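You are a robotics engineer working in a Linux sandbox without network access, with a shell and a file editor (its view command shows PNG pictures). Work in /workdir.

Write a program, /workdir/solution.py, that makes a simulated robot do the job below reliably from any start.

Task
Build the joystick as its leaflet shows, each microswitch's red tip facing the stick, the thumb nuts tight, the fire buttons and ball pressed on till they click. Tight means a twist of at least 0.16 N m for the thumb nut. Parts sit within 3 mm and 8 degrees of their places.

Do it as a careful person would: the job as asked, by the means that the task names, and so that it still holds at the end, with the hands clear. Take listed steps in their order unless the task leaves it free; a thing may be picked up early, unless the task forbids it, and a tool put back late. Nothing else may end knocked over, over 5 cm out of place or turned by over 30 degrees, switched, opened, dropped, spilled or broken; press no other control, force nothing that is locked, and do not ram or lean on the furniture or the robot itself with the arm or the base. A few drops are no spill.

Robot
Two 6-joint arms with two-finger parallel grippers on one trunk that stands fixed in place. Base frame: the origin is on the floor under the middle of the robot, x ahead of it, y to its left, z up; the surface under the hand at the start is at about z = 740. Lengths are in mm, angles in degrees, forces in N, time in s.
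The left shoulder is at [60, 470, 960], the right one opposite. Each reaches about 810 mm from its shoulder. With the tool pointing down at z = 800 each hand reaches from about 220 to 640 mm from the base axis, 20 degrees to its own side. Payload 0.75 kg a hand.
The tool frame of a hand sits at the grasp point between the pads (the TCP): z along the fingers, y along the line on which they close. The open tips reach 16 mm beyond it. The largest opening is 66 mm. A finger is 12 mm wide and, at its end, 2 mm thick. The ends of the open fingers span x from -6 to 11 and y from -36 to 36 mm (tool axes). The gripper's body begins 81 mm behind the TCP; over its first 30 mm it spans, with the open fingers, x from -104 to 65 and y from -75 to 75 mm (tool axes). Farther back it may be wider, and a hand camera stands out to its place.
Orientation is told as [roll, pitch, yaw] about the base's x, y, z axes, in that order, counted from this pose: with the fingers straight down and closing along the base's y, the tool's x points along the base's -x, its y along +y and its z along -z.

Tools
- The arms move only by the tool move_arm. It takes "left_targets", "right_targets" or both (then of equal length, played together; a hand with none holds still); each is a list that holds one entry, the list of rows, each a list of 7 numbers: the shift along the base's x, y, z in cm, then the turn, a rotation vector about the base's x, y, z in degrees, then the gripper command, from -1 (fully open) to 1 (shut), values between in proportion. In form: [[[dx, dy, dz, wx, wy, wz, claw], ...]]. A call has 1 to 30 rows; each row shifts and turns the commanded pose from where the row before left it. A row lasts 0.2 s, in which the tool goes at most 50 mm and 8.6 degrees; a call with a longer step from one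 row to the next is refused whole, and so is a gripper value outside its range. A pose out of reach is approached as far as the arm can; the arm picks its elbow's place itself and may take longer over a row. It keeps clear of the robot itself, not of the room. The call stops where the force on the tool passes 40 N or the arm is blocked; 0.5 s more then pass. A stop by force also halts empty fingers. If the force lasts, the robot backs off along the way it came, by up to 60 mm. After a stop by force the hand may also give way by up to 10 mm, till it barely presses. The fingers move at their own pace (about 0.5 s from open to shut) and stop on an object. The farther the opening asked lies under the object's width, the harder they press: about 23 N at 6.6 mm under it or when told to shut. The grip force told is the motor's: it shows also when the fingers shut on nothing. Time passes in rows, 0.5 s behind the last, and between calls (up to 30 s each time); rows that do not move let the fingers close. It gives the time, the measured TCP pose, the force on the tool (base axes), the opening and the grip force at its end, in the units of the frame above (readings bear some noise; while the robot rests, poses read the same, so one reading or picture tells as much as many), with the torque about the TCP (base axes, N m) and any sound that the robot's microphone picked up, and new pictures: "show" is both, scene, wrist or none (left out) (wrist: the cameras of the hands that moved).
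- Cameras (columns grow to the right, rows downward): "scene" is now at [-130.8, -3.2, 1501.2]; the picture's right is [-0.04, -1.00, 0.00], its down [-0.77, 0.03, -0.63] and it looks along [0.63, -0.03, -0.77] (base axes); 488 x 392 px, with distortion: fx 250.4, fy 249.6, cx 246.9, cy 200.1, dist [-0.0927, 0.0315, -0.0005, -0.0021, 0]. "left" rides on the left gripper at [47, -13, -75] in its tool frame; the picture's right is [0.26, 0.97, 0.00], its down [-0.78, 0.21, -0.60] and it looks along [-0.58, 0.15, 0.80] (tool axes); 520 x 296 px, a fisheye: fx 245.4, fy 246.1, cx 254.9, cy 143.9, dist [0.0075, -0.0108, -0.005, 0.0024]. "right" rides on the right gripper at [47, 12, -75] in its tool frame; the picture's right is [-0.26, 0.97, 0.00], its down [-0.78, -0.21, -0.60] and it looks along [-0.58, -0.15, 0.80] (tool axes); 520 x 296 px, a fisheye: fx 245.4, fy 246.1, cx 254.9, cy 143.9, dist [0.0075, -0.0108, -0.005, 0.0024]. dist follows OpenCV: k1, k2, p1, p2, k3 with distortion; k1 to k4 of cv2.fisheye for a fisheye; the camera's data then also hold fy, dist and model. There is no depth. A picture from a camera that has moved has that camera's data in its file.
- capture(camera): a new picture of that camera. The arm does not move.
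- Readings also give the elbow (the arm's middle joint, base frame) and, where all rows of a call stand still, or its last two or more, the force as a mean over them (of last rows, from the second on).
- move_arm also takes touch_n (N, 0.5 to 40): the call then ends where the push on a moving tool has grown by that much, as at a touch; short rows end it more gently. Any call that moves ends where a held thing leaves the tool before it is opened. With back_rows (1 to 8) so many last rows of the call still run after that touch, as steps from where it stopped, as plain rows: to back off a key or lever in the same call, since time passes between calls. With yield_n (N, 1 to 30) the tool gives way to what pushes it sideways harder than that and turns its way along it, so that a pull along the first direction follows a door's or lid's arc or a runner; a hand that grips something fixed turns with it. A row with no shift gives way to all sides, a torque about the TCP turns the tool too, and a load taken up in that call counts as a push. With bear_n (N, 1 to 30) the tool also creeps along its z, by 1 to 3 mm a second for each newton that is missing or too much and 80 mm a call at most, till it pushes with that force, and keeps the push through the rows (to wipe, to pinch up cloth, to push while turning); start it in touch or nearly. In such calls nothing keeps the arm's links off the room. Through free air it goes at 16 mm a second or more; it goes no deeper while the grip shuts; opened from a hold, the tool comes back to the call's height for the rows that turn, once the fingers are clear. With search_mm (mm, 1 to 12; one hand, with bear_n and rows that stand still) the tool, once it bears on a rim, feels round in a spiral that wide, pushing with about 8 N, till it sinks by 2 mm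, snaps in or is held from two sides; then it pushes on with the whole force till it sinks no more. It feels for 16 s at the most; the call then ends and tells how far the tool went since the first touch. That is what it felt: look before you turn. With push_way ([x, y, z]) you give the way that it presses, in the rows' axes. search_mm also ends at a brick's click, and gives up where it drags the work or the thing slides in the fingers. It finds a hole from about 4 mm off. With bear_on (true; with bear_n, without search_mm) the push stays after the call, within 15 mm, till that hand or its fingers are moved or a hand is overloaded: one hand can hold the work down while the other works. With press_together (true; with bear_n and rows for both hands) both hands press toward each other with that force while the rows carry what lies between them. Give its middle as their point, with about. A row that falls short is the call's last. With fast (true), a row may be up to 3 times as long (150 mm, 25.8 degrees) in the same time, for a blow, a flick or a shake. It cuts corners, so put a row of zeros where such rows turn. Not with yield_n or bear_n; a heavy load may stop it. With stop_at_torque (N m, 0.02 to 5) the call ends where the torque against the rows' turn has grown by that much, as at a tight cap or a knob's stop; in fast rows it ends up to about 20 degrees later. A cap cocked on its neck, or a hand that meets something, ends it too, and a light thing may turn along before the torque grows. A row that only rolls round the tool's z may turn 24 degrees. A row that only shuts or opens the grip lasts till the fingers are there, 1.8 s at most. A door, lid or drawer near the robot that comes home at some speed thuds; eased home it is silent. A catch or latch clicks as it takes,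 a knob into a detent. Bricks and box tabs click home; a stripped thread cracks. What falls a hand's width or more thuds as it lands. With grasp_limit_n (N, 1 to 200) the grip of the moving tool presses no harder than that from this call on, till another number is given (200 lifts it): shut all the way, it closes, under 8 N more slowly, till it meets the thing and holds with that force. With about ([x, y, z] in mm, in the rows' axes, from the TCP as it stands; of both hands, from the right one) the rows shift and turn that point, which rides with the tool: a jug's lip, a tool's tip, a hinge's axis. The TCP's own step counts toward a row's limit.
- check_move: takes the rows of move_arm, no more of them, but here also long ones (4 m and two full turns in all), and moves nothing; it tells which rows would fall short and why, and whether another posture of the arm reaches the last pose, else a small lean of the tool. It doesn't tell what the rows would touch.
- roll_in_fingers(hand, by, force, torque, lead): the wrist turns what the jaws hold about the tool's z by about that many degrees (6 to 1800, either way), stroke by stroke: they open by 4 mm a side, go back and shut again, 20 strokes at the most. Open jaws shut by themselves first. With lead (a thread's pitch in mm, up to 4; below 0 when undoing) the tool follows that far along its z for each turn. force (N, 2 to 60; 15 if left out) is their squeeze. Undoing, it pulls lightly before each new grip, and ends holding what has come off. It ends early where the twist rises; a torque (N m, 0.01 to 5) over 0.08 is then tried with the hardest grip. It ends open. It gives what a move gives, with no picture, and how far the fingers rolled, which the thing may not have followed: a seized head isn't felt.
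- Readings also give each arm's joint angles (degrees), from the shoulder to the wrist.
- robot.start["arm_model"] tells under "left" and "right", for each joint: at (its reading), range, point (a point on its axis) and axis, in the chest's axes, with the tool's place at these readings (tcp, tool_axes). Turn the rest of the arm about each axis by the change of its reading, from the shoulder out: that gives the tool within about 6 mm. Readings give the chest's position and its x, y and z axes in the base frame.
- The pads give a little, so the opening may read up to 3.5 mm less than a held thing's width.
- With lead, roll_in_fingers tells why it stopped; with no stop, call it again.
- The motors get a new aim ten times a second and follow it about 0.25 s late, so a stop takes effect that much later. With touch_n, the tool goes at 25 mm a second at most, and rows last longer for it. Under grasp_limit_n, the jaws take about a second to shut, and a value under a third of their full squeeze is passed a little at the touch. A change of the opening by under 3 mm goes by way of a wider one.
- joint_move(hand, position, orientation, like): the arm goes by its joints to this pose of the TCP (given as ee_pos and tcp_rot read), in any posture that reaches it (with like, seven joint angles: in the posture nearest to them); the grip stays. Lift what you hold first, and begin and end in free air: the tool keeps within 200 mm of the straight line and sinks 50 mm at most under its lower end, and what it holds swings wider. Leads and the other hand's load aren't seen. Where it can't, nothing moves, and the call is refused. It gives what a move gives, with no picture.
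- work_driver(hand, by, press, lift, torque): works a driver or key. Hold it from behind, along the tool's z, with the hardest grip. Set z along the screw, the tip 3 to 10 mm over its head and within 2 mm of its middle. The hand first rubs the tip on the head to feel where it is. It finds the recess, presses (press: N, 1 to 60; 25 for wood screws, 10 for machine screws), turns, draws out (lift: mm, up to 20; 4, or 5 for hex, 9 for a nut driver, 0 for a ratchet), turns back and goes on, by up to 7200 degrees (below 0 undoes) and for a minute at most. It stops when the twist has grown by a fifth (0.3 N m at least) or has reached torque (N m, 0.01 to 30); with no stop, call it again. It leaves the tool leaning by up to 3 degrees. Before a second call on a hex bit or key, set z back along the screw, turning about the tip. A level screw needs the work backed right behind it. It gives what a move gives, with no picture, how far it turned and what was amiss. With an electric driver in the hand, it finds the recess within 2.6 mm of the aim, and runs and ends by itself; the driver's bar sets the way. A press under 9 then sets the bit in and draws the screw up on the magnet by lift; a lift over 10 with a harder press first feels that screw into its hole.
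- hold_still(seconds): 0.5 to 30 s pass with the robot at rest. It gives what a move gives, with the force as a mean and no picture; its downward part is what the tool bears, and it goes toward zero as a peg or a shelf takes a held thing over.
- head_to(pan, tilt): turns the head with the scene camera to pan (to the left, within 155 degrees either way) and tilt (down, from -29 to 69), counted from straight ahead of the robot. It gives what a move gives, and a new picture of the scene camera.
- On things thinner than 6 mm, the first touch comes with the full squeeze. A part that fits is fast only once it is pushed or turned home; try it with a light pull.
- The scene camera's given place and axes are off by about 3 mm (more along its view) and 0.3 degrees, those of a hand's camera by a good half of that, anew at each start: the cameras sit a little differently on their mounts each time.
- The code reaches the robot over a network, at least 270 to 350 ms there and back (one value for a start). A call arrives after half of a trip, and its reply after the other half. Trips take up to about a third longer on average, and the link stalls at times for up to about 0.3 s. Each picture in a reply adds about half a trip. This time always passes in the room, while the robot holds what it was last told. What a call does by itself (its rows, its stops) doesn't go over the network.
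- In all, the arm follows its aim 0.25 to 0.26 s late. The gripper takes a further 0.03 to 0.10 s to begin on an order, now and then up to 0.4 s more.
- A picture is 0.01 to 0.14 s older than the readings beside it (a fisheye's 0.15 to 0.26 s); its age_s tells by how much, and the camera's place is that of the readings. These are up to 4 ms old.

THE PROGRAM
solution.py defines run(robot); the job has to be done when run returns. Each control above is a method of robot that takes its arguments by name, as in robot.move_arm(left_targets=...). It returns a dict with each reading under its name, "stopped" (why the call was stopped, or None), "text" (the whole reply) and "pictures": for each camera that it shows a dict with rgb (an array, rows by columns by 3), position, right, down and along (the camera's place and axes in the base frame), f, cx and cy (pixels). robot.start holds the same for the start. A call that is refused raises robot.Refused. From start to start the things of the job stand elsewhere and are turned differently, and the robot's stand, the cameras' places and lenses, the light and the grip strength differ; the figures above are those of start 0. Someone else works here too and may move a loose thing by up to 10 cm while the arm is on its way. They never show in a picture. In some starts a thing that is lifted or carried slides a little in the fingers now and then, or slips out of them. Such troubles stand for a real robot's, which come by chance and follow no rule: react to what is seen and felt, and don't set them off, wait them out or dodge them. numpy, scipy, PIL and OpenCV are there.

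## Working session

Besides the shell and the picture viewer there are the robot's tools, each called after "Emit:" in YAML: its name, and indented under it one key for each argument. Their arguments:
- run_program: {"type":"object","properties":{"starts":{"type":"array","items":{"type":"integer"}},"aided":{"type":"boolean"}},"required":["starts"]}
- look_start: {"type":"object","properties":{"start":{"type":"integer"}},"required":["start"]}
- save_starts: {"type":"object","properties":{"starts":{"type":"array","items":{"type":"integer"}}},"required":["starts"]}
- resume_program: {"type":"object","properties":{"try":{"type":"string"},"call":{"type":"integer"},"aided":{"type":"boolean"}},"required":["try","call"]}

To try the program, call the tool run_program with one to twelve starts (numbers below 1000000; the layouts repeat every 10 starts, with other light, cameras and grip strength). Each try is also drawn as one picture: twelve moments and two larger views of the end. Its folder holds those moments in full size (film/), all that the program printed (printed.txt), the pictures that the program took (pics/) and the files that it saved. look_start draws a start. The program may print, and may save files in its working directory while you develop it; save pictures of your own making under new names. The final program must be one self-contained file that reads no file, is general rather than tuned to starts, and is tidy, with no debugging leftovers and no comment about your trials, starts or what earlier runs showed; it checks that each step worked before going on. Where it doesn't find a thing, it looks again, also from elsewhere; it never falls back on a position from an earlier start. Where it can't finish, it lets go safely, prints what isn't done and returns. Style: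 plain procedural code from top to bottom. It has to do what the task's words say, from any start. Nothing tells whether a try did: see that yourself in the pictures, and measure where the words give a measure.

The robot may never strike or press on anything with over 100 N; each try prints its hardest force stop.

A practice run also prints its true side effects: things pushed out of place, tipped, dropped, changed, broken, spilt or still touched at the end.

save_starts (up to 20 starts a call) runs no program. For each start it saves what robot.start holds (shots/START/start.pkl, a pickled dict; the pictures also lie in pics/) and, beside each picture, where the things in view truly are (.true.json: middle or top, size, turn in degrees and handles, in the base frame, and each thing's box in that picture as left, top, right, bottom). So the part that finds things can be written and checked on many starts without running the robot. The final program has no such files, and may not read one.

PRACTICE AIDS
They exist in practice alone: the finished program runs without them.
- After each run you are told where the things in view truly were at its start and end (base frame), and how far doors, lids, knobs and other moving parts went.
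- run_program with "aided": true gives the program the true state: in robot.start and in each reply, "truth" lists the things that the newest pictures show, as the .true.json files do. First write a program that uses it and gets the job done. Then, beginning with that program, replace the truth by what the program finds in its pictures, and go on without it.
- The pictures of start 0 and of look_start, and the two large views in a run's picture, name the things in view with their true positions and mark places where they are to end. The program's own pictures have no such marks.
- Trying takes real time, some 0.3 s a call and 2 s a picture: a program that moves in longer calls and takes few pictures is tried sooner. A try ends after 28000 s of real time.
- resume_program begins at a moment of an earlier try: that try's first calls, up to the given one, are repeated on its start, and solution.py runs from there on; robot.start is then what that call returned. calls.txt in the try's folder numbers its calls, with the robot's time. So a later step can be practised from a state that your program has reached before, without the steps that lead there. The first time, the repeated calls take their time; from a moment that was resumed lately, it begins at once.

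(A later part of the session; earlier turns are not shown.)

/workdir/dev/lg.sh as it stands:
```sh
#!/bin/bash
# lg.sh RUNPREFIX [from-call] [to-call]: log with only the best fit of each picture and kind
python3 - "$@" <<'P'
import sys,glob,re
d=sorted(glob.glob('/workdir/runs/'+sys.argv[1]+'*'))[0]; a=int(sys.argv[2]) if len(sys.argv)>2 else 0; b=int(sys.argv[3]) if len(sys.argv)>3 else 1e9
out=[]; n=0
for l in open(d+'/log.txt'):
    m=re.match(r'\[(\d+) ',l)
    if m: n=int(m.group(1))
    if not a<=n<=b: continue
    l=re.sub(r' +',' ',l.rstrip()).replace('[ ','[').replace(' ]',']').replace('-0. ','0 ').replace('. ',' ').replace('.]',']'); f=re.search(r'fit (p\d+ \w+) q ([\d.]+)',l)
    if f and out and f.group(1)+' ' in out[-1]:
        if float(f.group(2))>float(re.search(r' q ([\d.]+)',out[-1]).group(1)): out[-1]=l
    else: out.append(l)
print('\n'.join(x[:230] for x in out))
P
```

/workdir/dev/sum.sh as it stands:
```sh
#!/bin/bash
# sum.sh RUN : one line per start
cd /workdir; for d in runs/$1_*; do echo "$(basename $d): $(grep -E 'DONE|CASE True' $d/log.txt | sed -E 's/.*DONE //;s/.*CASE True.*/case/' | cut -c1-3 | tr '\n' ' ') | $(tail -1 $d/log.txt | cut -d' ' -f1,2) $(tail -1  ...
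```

```bash
cd /workdir && dev/sum.sh 043 8; ls runs/043_start16 | head -20; cat dev/x2.py
```

```text
043_start10: cas bus swi swi swi swi sha gat cov nut nut but but was bal  | [800 1969] The joystick is built.
     [109 303] WEDGED 6
     [118 330] TROUBLE the switch is not where it was @ take < fetch
043_start11: cas bus swi swi swi swi sha gat cov nut nut but but was bal  | [809 1956] The joystick is built.
     [51 144] TROUBLE the nut is not where it was @ take < shift < clear_away < bring_case < get_ready < persist
     [181 480] WEDGED 6
043_start12: cas bus swi swi swi swi sha gat cov nut nut but but was bal  | [814 1948] The joystick is built.
     [240 594] TROUBLE the switch is not where it was @ take < fetch
043_start16: cas bus swi swi swi swi  | [397 1092] Stopped, as the shaft is not where it was. Not done: shaft, gate, cover, nut, button, washer, ball.
     [111 322] WEDGED 6
     [286 777] TROUBLE the shaft does not go in @ enter < put_in
     [326 903] TROUBLE the shaft does not go in @ enter < put_in
     [373 1030] TAKE BACK
     [382 1045] TROUBLE the shaft did not come up @ grip < take_back < bring_home
     [387 1058] TROUBLE the shaft is not where it was @ take < fetch
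043_start17: cas bus swi swi swi swi sha gat cov nut nut  | [938 2305] Stopped, as no button is to be seen. Not done: button, washer, ball.
     [705 1702] TROUBLE the button is not on its seat @ bring_home
     [769 1872] TROUBLE the button does not go in @ enter < put_in
     [841 2054] TROUBLE the button does not go in @ enter < put_in
     [883 2158] TROUBLE the button has slipped out of the fingers @ lose_thing < drive < drive < step_to < step_to < glide < sink < enter < put_in
     [885 2163] LANDED [([227.0, -81.0, 798.0], -110.0, 180), ([253.0, -96.0, 798.0], 154.0, 80)]
043_start20: cas bus swi swi swi swi sha gat cov nut nut but but was bal  | [772 1868] The joystick is built.
     [106 291] WEDGED 6
043_start21: cas bus swi swi swi swi sha gat cov nut nut but but was bal  | [802 1997] The joystick is built.
     [295 768] TROUBLE the gate did not come up @ grip < take < fetch
043_start22: cas bus swi swi swi swi sha gat cov nut nut but but was bal  | [784 1904] The joystick is built.
     [152 430] WEDGED 6
043_start23: cas bus swi swi swi swi  | [347 860] Stopped, as the shaft is not where it was. Not done: shaft, gate, cover, nut, button, washer, ball.
     [301 755] TAKE BACK
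     [313 774] TROUBLE the shaft did not come up @ grip < take_back < bring_home
     [319 790] TROUBLE the shaft is not where it was @ take < fetch
     [328 812] TROUBLE the shaft is not where it was @ take < fetch
     [337 834] TROUBLE the shaft is not where it was @ take < fetch
043_start25: cas bus swi swi swi swi sha gat cov nut nut but but was bal  | [803 1953] The joystick is built.
     [87 249] TROUBLE the bush is not where it was @ take < fetch
043_start26: cas bus swi swi swi swi sha gat cov nut nut but but was bal  | [768 1872] The joystick is built.
     [111 315] WEDGED 9
     [647 1605] TROUBLE the case is not where it was @ lose_case < see_case < see_fitted < bring_home
043_start28: cas bus swi swi swi swi sha gat cov nut nut but but was bal  | [772 1893] The joystick is built.
calls.txt
cp_case_45.pkl
cp_case_66.pkl
cp_done_bush_113.pkl
cp_done_switch_141.pkl
cp_done_switch_166.pkl
cp_done_switch_208.pkl
cp_done_switch_232.pkl
cp_home_bush_111.pkl
cp_home_shaft_371.pkl
cp_home_switch_139.pkl
cp_home_switch_164.pkl
cp_home_switch_206.pkl
cp_home_switch_230.pkl
cp_put_bush_96.pkl
cp_put_shaft_240.pkl
cp_put_shaft_289.pkl
cp_put_shaft_329.pkl
cp_put_switch_126.pkl
cp_put_switch_153.pkl
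PATIENCE = 4
def _tool_axes(hand, e): return (inv(tool(hand))[:3, :3] @ known['case'][:3, :3] @ (e*(1, 1, 0)))[:2]
def _cp(prefix): checkpoint('%s_%d' % (prefix, D['n']))
def _tr(kind, seat): 
    c = true_of('case'); t = true_of(kind, (known['case'] @ seat)[:3, 3]) if 'case' in known else []
    if not (c and t): return t, c
    return 'true', (inv(flat(*c[0][0][:2], 740, c[0][1]) @ seat) @ np.r_[t[0][0], 1])[:3], 'yaw %.0f' % wrap(t[0][1] - c[0][1] - yaw_of(seat)), 'tilt', t[0][2], 'case', c[0][0][:2], c[0][1]
_wrap('enter', lambda h, s: (D.update(seat=s), log('ENTER', arms[h]['held']['kind'], h, pose6(s), 'err', part_error(h, s), 'in hand', arms[h]['held']['pose'][:3, 3], 'q', joints(h).round())), lambda r, h, s: (D.pop('seat'), log('IN', part_error(h, s))))
_wrap('put_in', lambda h: _cp('put_' + arms[h]['held']['kind']))
_wrap('bring_home', lambda h: _cp('home_' + built[-1][0]), lambda r, h: (log('DONE', built[-1][0]), _cp('done_' + built[-1][0])))
_wrap('get_ready', None, lambda r: (log('CASE', r, pose6(known['case']) if 'case' in known else None, true_of('case')), _cp('ready' if r else 'case')))
_wrap('lose_thing', lambda h: (log('LOST', arms[h]['held']['kind'], 'at', (tool(h) @ arms[h]['held']['pose'])[:3, 3]), D.update(lost=arms[h]['held']['kind'])))
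_wrap('read_table', None, lambda r: 'lost' in D and log('LANDED', true_of(D.pop('lost'))))
_wrap('let_go', lambda h, *a: D.update(n0=D['n']), lambda r, h, *a: D['n'] - D['n0'] > 4 and log('WEDGED', D['n'] - D['n0']))
_wrap('line_up', lambda h, g: D.update(n0=D['n']), lambda r, h, g: log('  lined', part_error(h, D['seat']), D['n']-D['n0']))
_wrap('see_fitted', None, lambda r, h: log('FITTED', built[-1][0], None if r is None else six(r), *_tr(*built[-1])))
_wrap('bear', None, lambda r, h, f: log('BEAR', f, force(h), apply(inv(known['case']) @ tool(h), TIP), 'clicks', now['clicks']))
_wrap('feel_floor', lambda h, s: D.update(z0=known['case'][2, 3]), lambda r, h, s: log('  floor shift', known['case'][2, 3] - D['z0']))
_wrap('tamp', lambda h, p: log('TAMP'))
_wrap('take_back', lambda h, p: log('TAKE BACK'))
_wrap('rub', lambda h, s, r, p: log('  rub', r))
_wrap('drag_case', lambda p: log('DRAG', p['hand'], pose6(known['case']), pose6(p['poses'][-1])), lambda r, p: log(' dragged'))
_wrap('grip_nut', None, lambda r, h, s, *a: log('NUT', r, opening(h), *_tr('nut', s)))
_wrap('roll', lambda h, *a, **k: D.update(r0=read_joints(h)[5]), lambda r, h, a, *x, **k: log(' roll', a, k, 'ran' if r else 'STOP', read_joints(h)[5] - D['r0'], opening(h), now['reply'][h + '_grip_force']))
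_wrap('recover', lambda t: (D.pop('seat', 0), log('TROUBLE', t, '@', ' < '.join(f.name for f in traceback.extract_tb(t.__traceback__)[::-1] if f.name != 'g'))))
_wrap('examine', None, lambda r, h, k, g, *a, **x: log(' examine', h, k, pose6(g), None if r is None else pose6(r), true_of(k, g[:3, 3])))
_step_to = step_to
def step_to(hand, path, free=True, **k):
    r = _step_to(hand, path, free, **k)
    if not free and 'seat' in D and arms[hand]['held'] and 'case' in known: log('   at', part_error(hand, D['seat']), 'F', force(hand).round())
    return r
_run = run
def run(robot):
    try: _run(robot)
    except Exception: log(traceback.format_exc())
    log('END', [k for k, _ in built])
```

```bash
cd /workdir && dev/lg.sh 043_start23 272 316 | head -70
```

```text
[272 669] at [0.5 1.1 10.5] F [-1 4 3]
[272 669] rub 1.60
[273 676] at [1.3 -0.5 8.8] F [-5 13 1]
[274 678] at [3.3 0.3 8.4] F [11 -25 -1]
[275 680] at [3.5 0.8 8.4] F [-6 12 -0]
[275 680] rub 1.60
[276 686] at [3.3 0.4 8.2] F [7 -17 8]
[277 689] at [3.8 0.2 8] F [12 -27 -0]
[278 691] at [3.2 0.2 8.2] F [-8 16 5]
[278 691] rub 1.60
[279 697] at [3.7 0.6 8] F [0 -1 5]
[280 699] at [4.3 0.6 7.9] F [11 -26 -1]
[281 701] at [5 1.2 7.8] F [-7 13 4]
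[281 701] rub 1.60
[282 708] at [4.6 0.6 7.4] F [2 -8 6]
[284 711] fit p71 shaft q 0.50 [279.3 -12.7 764.6 2.7 -88.5] moved [-1.6 0.6 -0.1 0.2 -2.5 -0.2]
[284 711] fit p71 several q 0.81 [279.8 -29.7 740.9 0.6 -88.6] moved [-0.3 0.1 0.9 -0.4 0.4 -0]
[284 711] lined [0.8 -0.3 14.6] 0
[285 714] at [0.9 -1 10.8] F [-10 21 2]
[285 714] rub 2.20
[286 721] at [0.6 0.5 8.1] F [-6 9 0]
[287 723] at [1.7 0.6 7.8] F [-7 16 0]
[288 724] at [1.7 0.6 7.6] F [0 1 4]
[288 724] rub 2.20
[289 731] at [2.4 -0.5 6.8] F [4 -11 6]
[290 732] at [2.6 -0.5 7] F [-11 22 -0]
[291 733] at [3.4 -0.2 6.5] F [-5 6 5]
[291 733] rub 2.20
[292 740] at [2.3 -1.1 6.6] F [-3 5 2]
[293 742] at [2.6 -0.6 6.4] F [-12 24 0]
[294 743] at [3.6 0.2 5.5] F [9 -24 11]
[294 743] IN [3.6 0.2 5.5]
[297 748] CHECKPOINT home_shaft_297
[299 750] fit p72 several q 0.78 [279.9 -29.8 740.9 0.4 -88.6] moved [0.2 0 0.9 -0.2 0.3 0]
[299 750] fit p72 shaft q 0.34 [286.5 -8.8 753.4 5.8 -88.5] moved [-2.9 7.1 1.4 5 2.8 -0]
[299 750] FITTED shaft None true [40.3 8.2 20] yaw -79 tilt 118 case [282.0, -27.0] -88.00
[301 755] fit p73 several q 0.79 [280.1 -30.2 741.2 0.5 -88.6] moved [0.4 0.3 1.2 -0.2 0.4 -0]
[301 755] fit p73 shaft q 0.54 [284.6 -16.2 751.5 6.7 -88.7] moved [4 4.8 -0.8 5.5 -4.5 0]
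[301 755] FITTED shaft [4 4.8 1.2 5.5 -4.5 0] true [40.3 8.2 20] yaw -79 tilt 118 case [282.0, -27.0] -88.00
[301 755] TAKE BACK
[307 765] settle [0.4 -0.1 -1.4] -> [0 0.8 1.1] 4
[313 774] TROUBLE the shaft did not come up @ grip < take_back < bring_home < build_in < persist
[313 774] SURVEY
[316 783] SURVEY
```

```bash
cd /workdir && dev/lg.sh 043_start16 232 385 | cut -c1-190 | head -150
```

```text
[232 616] fit p64 several q 0.77 [269.9 -22.7 739.7 0.4 -100.4] moved [-0.1 1.8 -0.3 0.1 0.4 0.7]
[232 616] fit p64 switch q 0.81 [251.7 -7.1 759.7 0.5 169.1] moved [0.2 -0.2 -2.2 0.3 0.4 -0.5]
[232 616] FITTED switch [0.2 -0.2 -0.1 0.2 0.1 -0.5] true [-0.5 3.7 4.9] yaw 0 tilt 0 case [265.0, -25.0] -101.00
[232 616] DONE switch
[232 616] CHECKPOINT done_switch_232
[232 616] SURVEY
[234 622] TAKE left shaft cost 3.6 tilt 40 at [672.7 131.3 747.8 0.2 133.1] q [-25 -20 39 -25 35 -142]
[236 630] fit p66 shaft q 0.66 [670.6 127.3 747.9 0.2 133] moved [-0.1 0 0.2 0.1 -0.1 -0]
[237 632] settle [-0.9 -0.7 -1.4] -> [-0.9 -0.7 -1.4] 0
[238 633] settle [0.5 0.3 -1.2] -> [0.5 0.3 -1.2] 0
[240 638] taken, width 7.50 force [1.6, 0.2, -7.8]
[240 638] CHECKPOINT put_shaft_240
[242 645] fit p67 shaft q 0.22 [272.7 -6 779.3 0.8 19.5] moved [-0.8 0.9 0 -0.2 -0.1 0.1]
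[242 645] fit p67 several q 0.91 [269.5 -23.3 739.9 0.3 -100.4] moved [0.6 -0.3 -0.1 -0.3 0.1 -0.1]
[242 645] ENTER shaft left [-18 0 9 0 120] err [0.3 -0.2 30.4] in hand [-33.3 0.9 53.2] q [-52 -28 50 -37 85 -62]
[244 648] fit p68 shaft q 0.61 [272.9 -16 766 6.2 19.3] moved [-5.4 -6.1 -0.2 -4.6 3.6 -0.2]
[244 648] fit p68 several q 0.90 [269.5 -23.2 740.3 0.3 -100.5] moved [0 -0.1 0.3 -0.2 0.2 -0]
[246 651] fit p69 shaft q 0.53 [273.8 -6.7 766.9 0.2 19.8] moved [0.2 -0.1 0 0 0 -0]
[246 651] fit p69 several q 0.92 [269.6 -22.9 740.3 0.2 -100.5] moved [-0.3 0.1 0.3 -0.1 0.1 -0]
[246 651] lined [1.2 1.1 17.6] 0
[247 654] at [0.4 -1.7 11.1] F [-8 8 2]
[247 654] rub 1.20
[248 660] at [0.4 -2.4 7.6] F [-6 6 3]
[249 661] at [1.1 -1.8 7.4] F [3 -2 10]
[250 662] at [1.8 -1.5 7.5] F [8 -10 12]
[250 662] rub 1.20
[251 669] at [2.1 -1.5 7.5] F [-2 2 5]
[252 670] at [2.3 -1.4 7.4] F [-6 10 7]
[253 672] at [2.1 -1.3 7.5] F [-10 12 7]
[253 672] rub 1.20
[254 679] at [2.2 -1.3 7.2] F [4 -6 6]
[255 680] at [2.2 -1.3 7.3] F [-7 8 7]
[256 681] at [2.3 -1.1 7.2] F [1 0 9]
[256 681] rub 1.20
[257 688] at [2 -1.6 7.2] F [-3 2 6]
[259 691] fit p70 shaft q 0.70 [273.2 -12.7 768.6 4.3 19.1] moved [-2.2 -4.1 0 -3 2.1 -0.1]
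[259 691] fit p70 several q 0.91 [269.2 -23.4 740.2 0.2 -100.5] moved [0.5 -0.3 0.2 -0.2 0.1 -0]
[261 694] fit p71 shaft q 0.68 [273.3 -7 765.3 0.3 19.8] moved [0.1 0.1 0 0 -0.1 0]
[261 694] fit p71 several q 0.90 [269.7 -23 740 0.2 -100.5] moved [-0.4 0.4 0 -0.1 0.2 -0]
[261 694] lined [1.5 0.6 16.3] 0
[262 696] at [3.4 0.9 15.6] F [-10 13 7]
[262 696] rub 1.60
[263 703] at [2.6 -2.4 13.5] F [-6 4 2]
[263 703] rub 1.60
[264 710] at [3.9 -2.6 12.6] F [7 -12 7]
[266 713] fit p72 shaft q 0.77 [275.4 -6.7 767.6 0.6 19.2] moved [-0.1 0.1 0 0 0 -0]
[266 713] fit p72 several q 0.92 [269.4 -23 740.2 0.2 -100.5] moved [0 -0.3 0.2 -0.1 0.2 -0]
[267 715] lined [2.1 2.4 19.5] 1
[268 717] at [2.2 1.2 13.8] F [-2 1 6]
[268 717] rub 2.20
[269 724] at [3.5 -3.7 12.9] F [-10 10 4]
[269 724] rub 2.20
[270 730] at [3.5 -4.6 12.4] F [-11 12 4]
[272 733] fit p73 shaft q 0.62 [272.2 -12.9 766.6 3.9 19.1] moved [-2.8 -4.5 0.2 -3.3 1.4 -0.1]
[272 733] fit p73 several q 0.93 [269.7 -22.9 740.2 0.3 -100.5] moved [-0.2 0.3 0.2 -0.1 0.2 0]
[274 737] fit p74 shaft q 0.57 [274.6 -7.5 765.3 1.8 19.3] moved [0.9 -1.3 0.1 -1.3 1.5 0.1]
[274 737] fit p74 several q 0.90 [269.6 -22.8 740.2 0.2 -100.5] moved [-0.1 -0.1 0.2 0 0.2 0]
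[275 739] lined [1.9 1.3 15.9] 1
[276 741] at [3.2 0.8 15.5] F [-10 14 5]
[276 741] rub 1.40
[277 748] at [1.9 -1.8 15.4] F [-1 1 5]
[277 748] rub 1.40
[278 754] at [2.4 -2 15.4] F [-2 3 7]
[280 757] fit p75 shaft q 0.38 [273.9 -8.4 767.4 0.9 19.5] moved [-0.4 -0.5 0 0.3 -0.6 -0.1]
[280 757] fit p75 several q 0.91 [269.6 -23 740.2 0.2 -100.5] moved [0.2 0 0.2 0 0.2 -0]
[283 762] lined [2.3 2.4 18.7] 3
[284 764] at [1.3 1.2 15] F [-1 3 7]
[284 764] rub 2.60
[285 770] at [0.5 -1.1 14.9] F [-8 10 4]
[285 770] rub 2.60
[286 777] at [1.7 -1.2 14.7] F [-2 5 3]
[286 777] TROUBLE the shaft does not go in @ enter < put_in < build_in < persist
[286 777] SURVEY
[289 786] CHECKPOINT put_shaft_289
[292 796] fit p77 shaft q 0.54 [275.1 -3.6 774.1 0.3 34.6] moved [-0.3 -0.3 0.1 -0.7 0.1 0]
[292 796] fit p77 several q 0.87 [269.7 -23 740.2 0.3 -100.5] moved [-0.1 0.1 0.2 0 0.3 0]
[292 796] ENTER shaft left [-18 0 9 0 135] err [-2.3 1.4 24.8] in hand [-24.1 -15.6 58.4] q [-53 -30 51 -32 83 -84]
[294 800] fit p78 shaft q 0.50 [273.6 -5.9 765 0.2 34.8] moved [-0.2 -0.7 0 0.1 -0.2 -0.1]
[294 800] fit p78 several q 0.86 [269.9 -23.2 740.3 0.3 -100.4] moved [0.2 0.2 0.3 0 0.3 0.1]
[295 801] lined [1.6 1.8 17] 1
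[296 803] at [2.7 1.9 15.7] F [-5 8 8]
[296 803] rub 1.20
[297 810] at [4.3 0.4 15.5] F [1 -2 4]
[297 810] rub 1.20
[298 817] at [5.8 -0.2 14.3] F [3 -7 7]
[300 820] fit p79 shaft q 0.71 [276.9 -8.8 768.2 1.4 34.6] moved [1.3 0.6 0 1.3 -1 0]
[300 820] fit p79 several q 0.91 [269.6 -23 740.5 0.3 -100.5] moved [-0.1 -0.3 0.5 0 0.3 -0.1]
[302 823] fit p80 shaft q 0.78 [277.2 -9 766.3 2.9 34.8] moved [1.6 -1.3 0.2 -0.6 -2.1 -0.1]
[302 823] fit p80 several q 0.91 [269.7 -23.2 740.3 0.3 -100.5] moved [0.2 0.1 0.3 0 0.3 0]
[305 827] lined [1.6 0.3 15.5] 3
[306 829] at [2.3 -0.5 15.6] F [-7 11 7]
[306 829] rub 1.60
[307 836] at [2 -2.8 15.2] F [0 -3 7]
[307 836] rub 1.60
[308 843] at [2.7 -3.7 14.8] F [1 -2 8]
[310 845] fit p81 shaft q 0.61 [273.3 -5.2 766 1.1 34.1] moved [1.4 0.2 0.1 0.1 -0.7 0.1]
[310 845] fit p81 several q 0.87 [269.7 -22.8 740.3 0.2 -100.5] moved [-0.3 -0.1 0.3 0 0.2 0]
[311 847] lined [1.3 0.4 15.5] 1
[312 849] at [1.9 0.6 15.3] F [-1 2 8]
[312 849] rub 2.20
[313 856] at [2.5 -1.4 15.1] F [4 -4 6]
[313 856] rub 2.20
[314 862] at [2.2 -1.5 14.9] F [-5 6 6]
[316 865] fit p82 shaft q 0.61 [274.2 -5.8 766.8 1.5 34.4] moved [0.7 0 0.1 0.4 -1.2 -0.1]
[316 865] fit p82 several q 0.90 [269.6 -22.9 740.5 0.2 -100.6] moved [0 -0.1 0.5 0 0.2 -0.1]
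[318 868] lined [1.5 1.2 15.1] 2
[319 870] at [0.8 0.5 15] F [-8 9 7]
[319 870] rub 1.40
[320 877] at [0.2 -1.6 14.8] F [-4 6 5]
[320 877] rub 1.40
[321 884] at [1.2 -2.3 14.8] F [-5 7 4]
[323 887] fit p83 shaft q 0.54 [275.4 -7.5 768.1 0.9 34.5] moved [1.1 -1.1 0 0.1 -0.4 0]
[323 887] fit p83 several q 0.87 [269.7 -22.9 740.4 0.3 -100.5] moved [0 0.1 0.4 0 0.3 0.1]
[323 887] lined [1.7 2.8 18.6] 0
[324 890] at [0.2 1.4 15.3] F [0 2 7]
[324 890] rub 2.60
[325 897] at [1.4 -2.2 15.1] F [-5 8 4]
[325 897] rub 2.60
[326 903] at [1.5 -2.8 14.9] F [-5 6 6]
[326 903] TROUBLE the shaft does not go in @ enter < put_in < build_in < persist
[326 903] SURVEY
[329 912] CHECKPOINT put_shaft_329
[332 921] fit p85 shaft q 0.48 [276.2 -6.6 778.5 3 34.4] moved [-0.5 -2 0.3 -3.1 0.3 -0]
[332 921] fit p85 several q 0.87 [269.9 -23.1 740.3 0.3 -100.5] moved [0.1 0.3 0.3 -0.1 0.3 0]
[332 921] ENTER shaft left [-18 0 9 0 135] err [0.4 3.1 29.1] in hand [-24.6 -18 57.1] q [-53 -30 51 -33 83 -83]
[334 925] fit p86 shaft q 0.65 [273.5 -5 765.8 2.3 34.5] moved [-0.9 2.5 -0.2 2.6 0.6 -0]
[334 925] fit p86 several q 0.87 [269.9 -22.8 740.4 0.3 -100.6] moved [-0.3 -0.1 0.4 0 0.3 -0.1]
[337 929] lined [2 2.4 17.6] 3
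[338 931] at [2.9 2.8 14.4] F [-7 10 8]
[338 931] rub 1.20
[339 938] at [2.1 0 14.7] F [-9 11 3]
[339 938] rub 1.20
[340 944] at [3.1 -0.6 14.2] F [-10 12 5]
[342 948] fit p87 shaft q 0.65 [276.6 -8.3 766.6 2.4 34.8] moved [0.8 0.8 0.1 0.5 -2 -0.1]
[342 948] fit p87 several q 0.86 [269.6 -22.9 740.2 0.3 -100.5] moved [0.2 -0.3 0.2 0 0.3 0.1]
[344 951] lined [1.5 2.5 17.7] 2
[345 953] at [0.3 0.6 14.8] F [-10 12 6]
[345 953] rub 1.60
[346 960] at [0.2 -2.4 14.9] F [-4 5 3]
[346 960] rub 1.60
[347 966] at [1.4 -3.5 14.5] F [-4 6 5]
[349 969] fit p88 shaft q 0.62 [274.5 -5.7 767.9 0.7 34.7] moved [0.8 0.1 0 0.1 -0.2 0]
[349 969] fit p88 several q 0.89 [269.8 -23.1 740.3 0.3 -100.6] moved [0.1 0.2 0.3 -0.1 0.3 -0.1]
[350 971] lined [1 1.9 19.1] 1
[351 973] at [0.3 0.4 14.9] F [-4 7 6]
[351 973] rub 2.20
[352 980] at [2.6 -2.4 14.7] F [-1 1 5]
[352 980] rub 2.20
[353 986] at [3 -3.7 14.2] F [0 -2 6]
[355 989] fit p89 shaft q 0.58 [271.9 5.8 766.8 10.3 34.1] moved [6.6 10 0.4 7.4 -7.3 0.2]
```

```bash
cd /workdir && dev/lg.sh 043_start23 236 272 | cut -c1-190 | head -50; cat dev/show.py | head -50
```

```text
[236 578] CHECKPOINT home_switch_236
[238 580] fit p64 several q 0.78 [279.7 -29.7 740.9 0.6 -88.5] moved [0 -0.1 0.9 -0.3 0.6 -0.2]
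[238 580] fit p64 switch q 0.89 [258.9 -19 760.2 0.6 -179.2] moved [0.1 0.7 -7 1 -0.1 -0.7]
[238 580] FITTED switch [0.2 0.3 -0.3 0.3 0 -0.6] true [-0.8 4.3 4.9] yaw 0 tilt 0 case [282.0, -27.0] -88.00
[238 580] DONE switch
[238 580] CHECKPOINT done_switch_238
[238 580] SURVEY
[240 586] TAKE left shaft cost 0.0 tilt 0 at [535.2 186 747.7 0.2 24.3] q [-31 -28 45 0 73 -55]
[242 592] fit p66 shaft q 0.57 [537.1 185.2 747.8 0.6 24.3] moved [0.5 0.6 0.1 0.3 -0.5 -0]
[245 596] settle [2 -1.1 3.5] -> [-1.5 1 -1] 2
[247 599] settle [1 -0.6 -1] -> [-0.8 0.4 -0.1] 1
[249 602] taken, width 7.70 force [-1.7, 0.5, -7.9]
[249 602] CHECKPOINT put_shaft_249
[251 608] fit p67 shaft q 0.69 [279.7 -12.3 780.3 6.4 -88.7] moved [1.1 0.4 0.7 2.3 -7 -0]
[251 608] fit p67 several q 0.83 [279.6 -29.4 740.6 0.7 -88.4] moved [-0.3 0 0.6 -0.4 0.6 0]
[251 608] ENTER shaft left [-18 0 9 0 0] err [-0.8 -0.2 30.1] in hand [3.9 0.1 66.2] q [-66 -35 53 0 73 23]
[253 611] fit p68 shaft q 0.75 [281.3 -16.5 767.4 10.9 -89] moved [3.2 1.6 1.2 4.7 -9.9 -0]
[253 611] fit p68 several q 0.79 [279.4 -29.5 740.6 0.6 -88.5] moved [0.1 -0.2 0.6 -0.3 0.5 -0]
[255 616] fit p69 shaft q 0.61 [280 -12.9 768.7 0.2 -88.6] moved [0 0.1 0.1 0.1 -0.1 -0]
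[255 616] fit p69 several q 0.84 [279.9 -29.9 741.2 0.5 -88.4] moved [0.4 0.5 1.2 -0.2 0.5 0.1]
[256 618] lined [3.1 1.7 19.8] 1
[257 620] at [0.4 1.1 10.5] F [-6 14 2]
[257 620] rub 1.20
[258 627] at [1.4 0.3 10.3] F [-10 22 1]
[258 627] rub 1.20
[259 633] at [2.5 0.3 9.5] F [-1 2 5]
[260 635] at [3.1 1 9.4] F [12 -27 -1]
[261 637] at [2 1.4 9.8] F [-12 22 4]
[261 637] rub 1.20
[262 644] at [1.9 0.8 9.5] F [7 -15 8]
[263 645] at [3.4 1 9] F [10 -23 12]
[264 646] at [4.4 0.8 8.6] F [0 -5 9]
[264 646] rub 1.20
[265 653] at [3.1 0.5 8.8] F [0 -2 6]
[266 654] at [2.9 0.6 8.7] F [10 -24 12]
[267 656] at [3.1 0.5 8.8] F [-9 16 7]
[267 656] rub 1.20
[268 662] at [2.1 0.7 9] F [-6 13 4]
[270 665] fit p70 shaft q 0.63 [281.7 -11.7 766.5 1.8 -88.1] moved [-3.1 0.4 0.1 1.1 -1 -0.1]
[270 665] fit p70 several q 0.80 [279.7 -29.9 740.9 0.3 -88.5] moved [0 -0.2 0.9 -0.2 0.2 -0.1]
[271 667] lined [2.6 1.4 18.7] 1
[272 669] at [0.5 1.1 10.5] F [-1 4 3]
[272 669] rub 1.60
"""show.py RUN ids... : pictures with the last fit of each kind overlaid"""
from lib import *
import argparse,os
def load_pic(d,i):
    p=pickle.load(open(f'{d}/dbg/p{i:03d}.pkl','rb')); p['smooth']=cv2.GaussianBlur(p['rgb'].astype(np.float32),(0,0),.6); return p
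def load_fits(d):
    out=[]
    if not os.path.exists(f'{d}/dbg/fits.pkl'): return out
    f=open(f'{d}/dbg/fits.pkl','rb')
    while True:
        try: out.append(pickle.load(f))
        except EOFError: return out
def rundir(a): return sorted(glob.glob(f'/workdir/runs/{a}*'))[0]
if __name__=='__main__':
    a=argparse.ArgumentParser(); a.add_argument('d'); a.add_argument('n',nargs='+',type=int); a.add_argument('-s',type=float,default=1.3); a.add_argument('-c',type=int,default=3); a.add_argument('-r',default=None); a.add_argument('-raw',action='store_true'); a.add_argument('-both',action='store_true')
    a=a.parse_args(); d=rundir(a.d); F=load_fits(d); ims=[]
    for i in a.n:
        p=load_pic(d,i); best={}
        for f in F:
            if f['id']==i and (f['kind'] not in best or f['q']>best[f['kind']]['q']): best[f['kind']]=f
        for raw in ([True,False] if a.both else [a.raw]):
            im=overlay(p,[] if raw else [(f['solids'],f['T']) for f in best.values()],a.s,mask=False)
            if a.r: x0,y0,x1,y1=[int(int(v)*a.s) for v in a.r.split(',')]; im=im[y0:y1,x0:x1]
            if p['camera']!='scene': im=im[::-1,::-1].copy()
            cv2.putText(im,f"p{i} "+' '.join('%s %.2f'%(k,f['q']) for k,f in best.items()),(3,14),0,.5,(0,255,255),1); ims.append(im)
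    sheet(ims,min(a.c,len(ims)))
```

```bash
cd /workdir/dev && python3 show.py 043_start23 66 67 68 69 70 71 72 -s 2.0 -c 3 -r 130,60,420,296 && cp ../tmp/a.png ../tmp/s23.png; python3 show.py 043_start16 66 67 68 69 70 71 72 73 74 -s 2.0 -c 3 -r 130,60,420,296 && cp ../tmp/a.png ../tmp/s16.png
```

```text
(no output)
```

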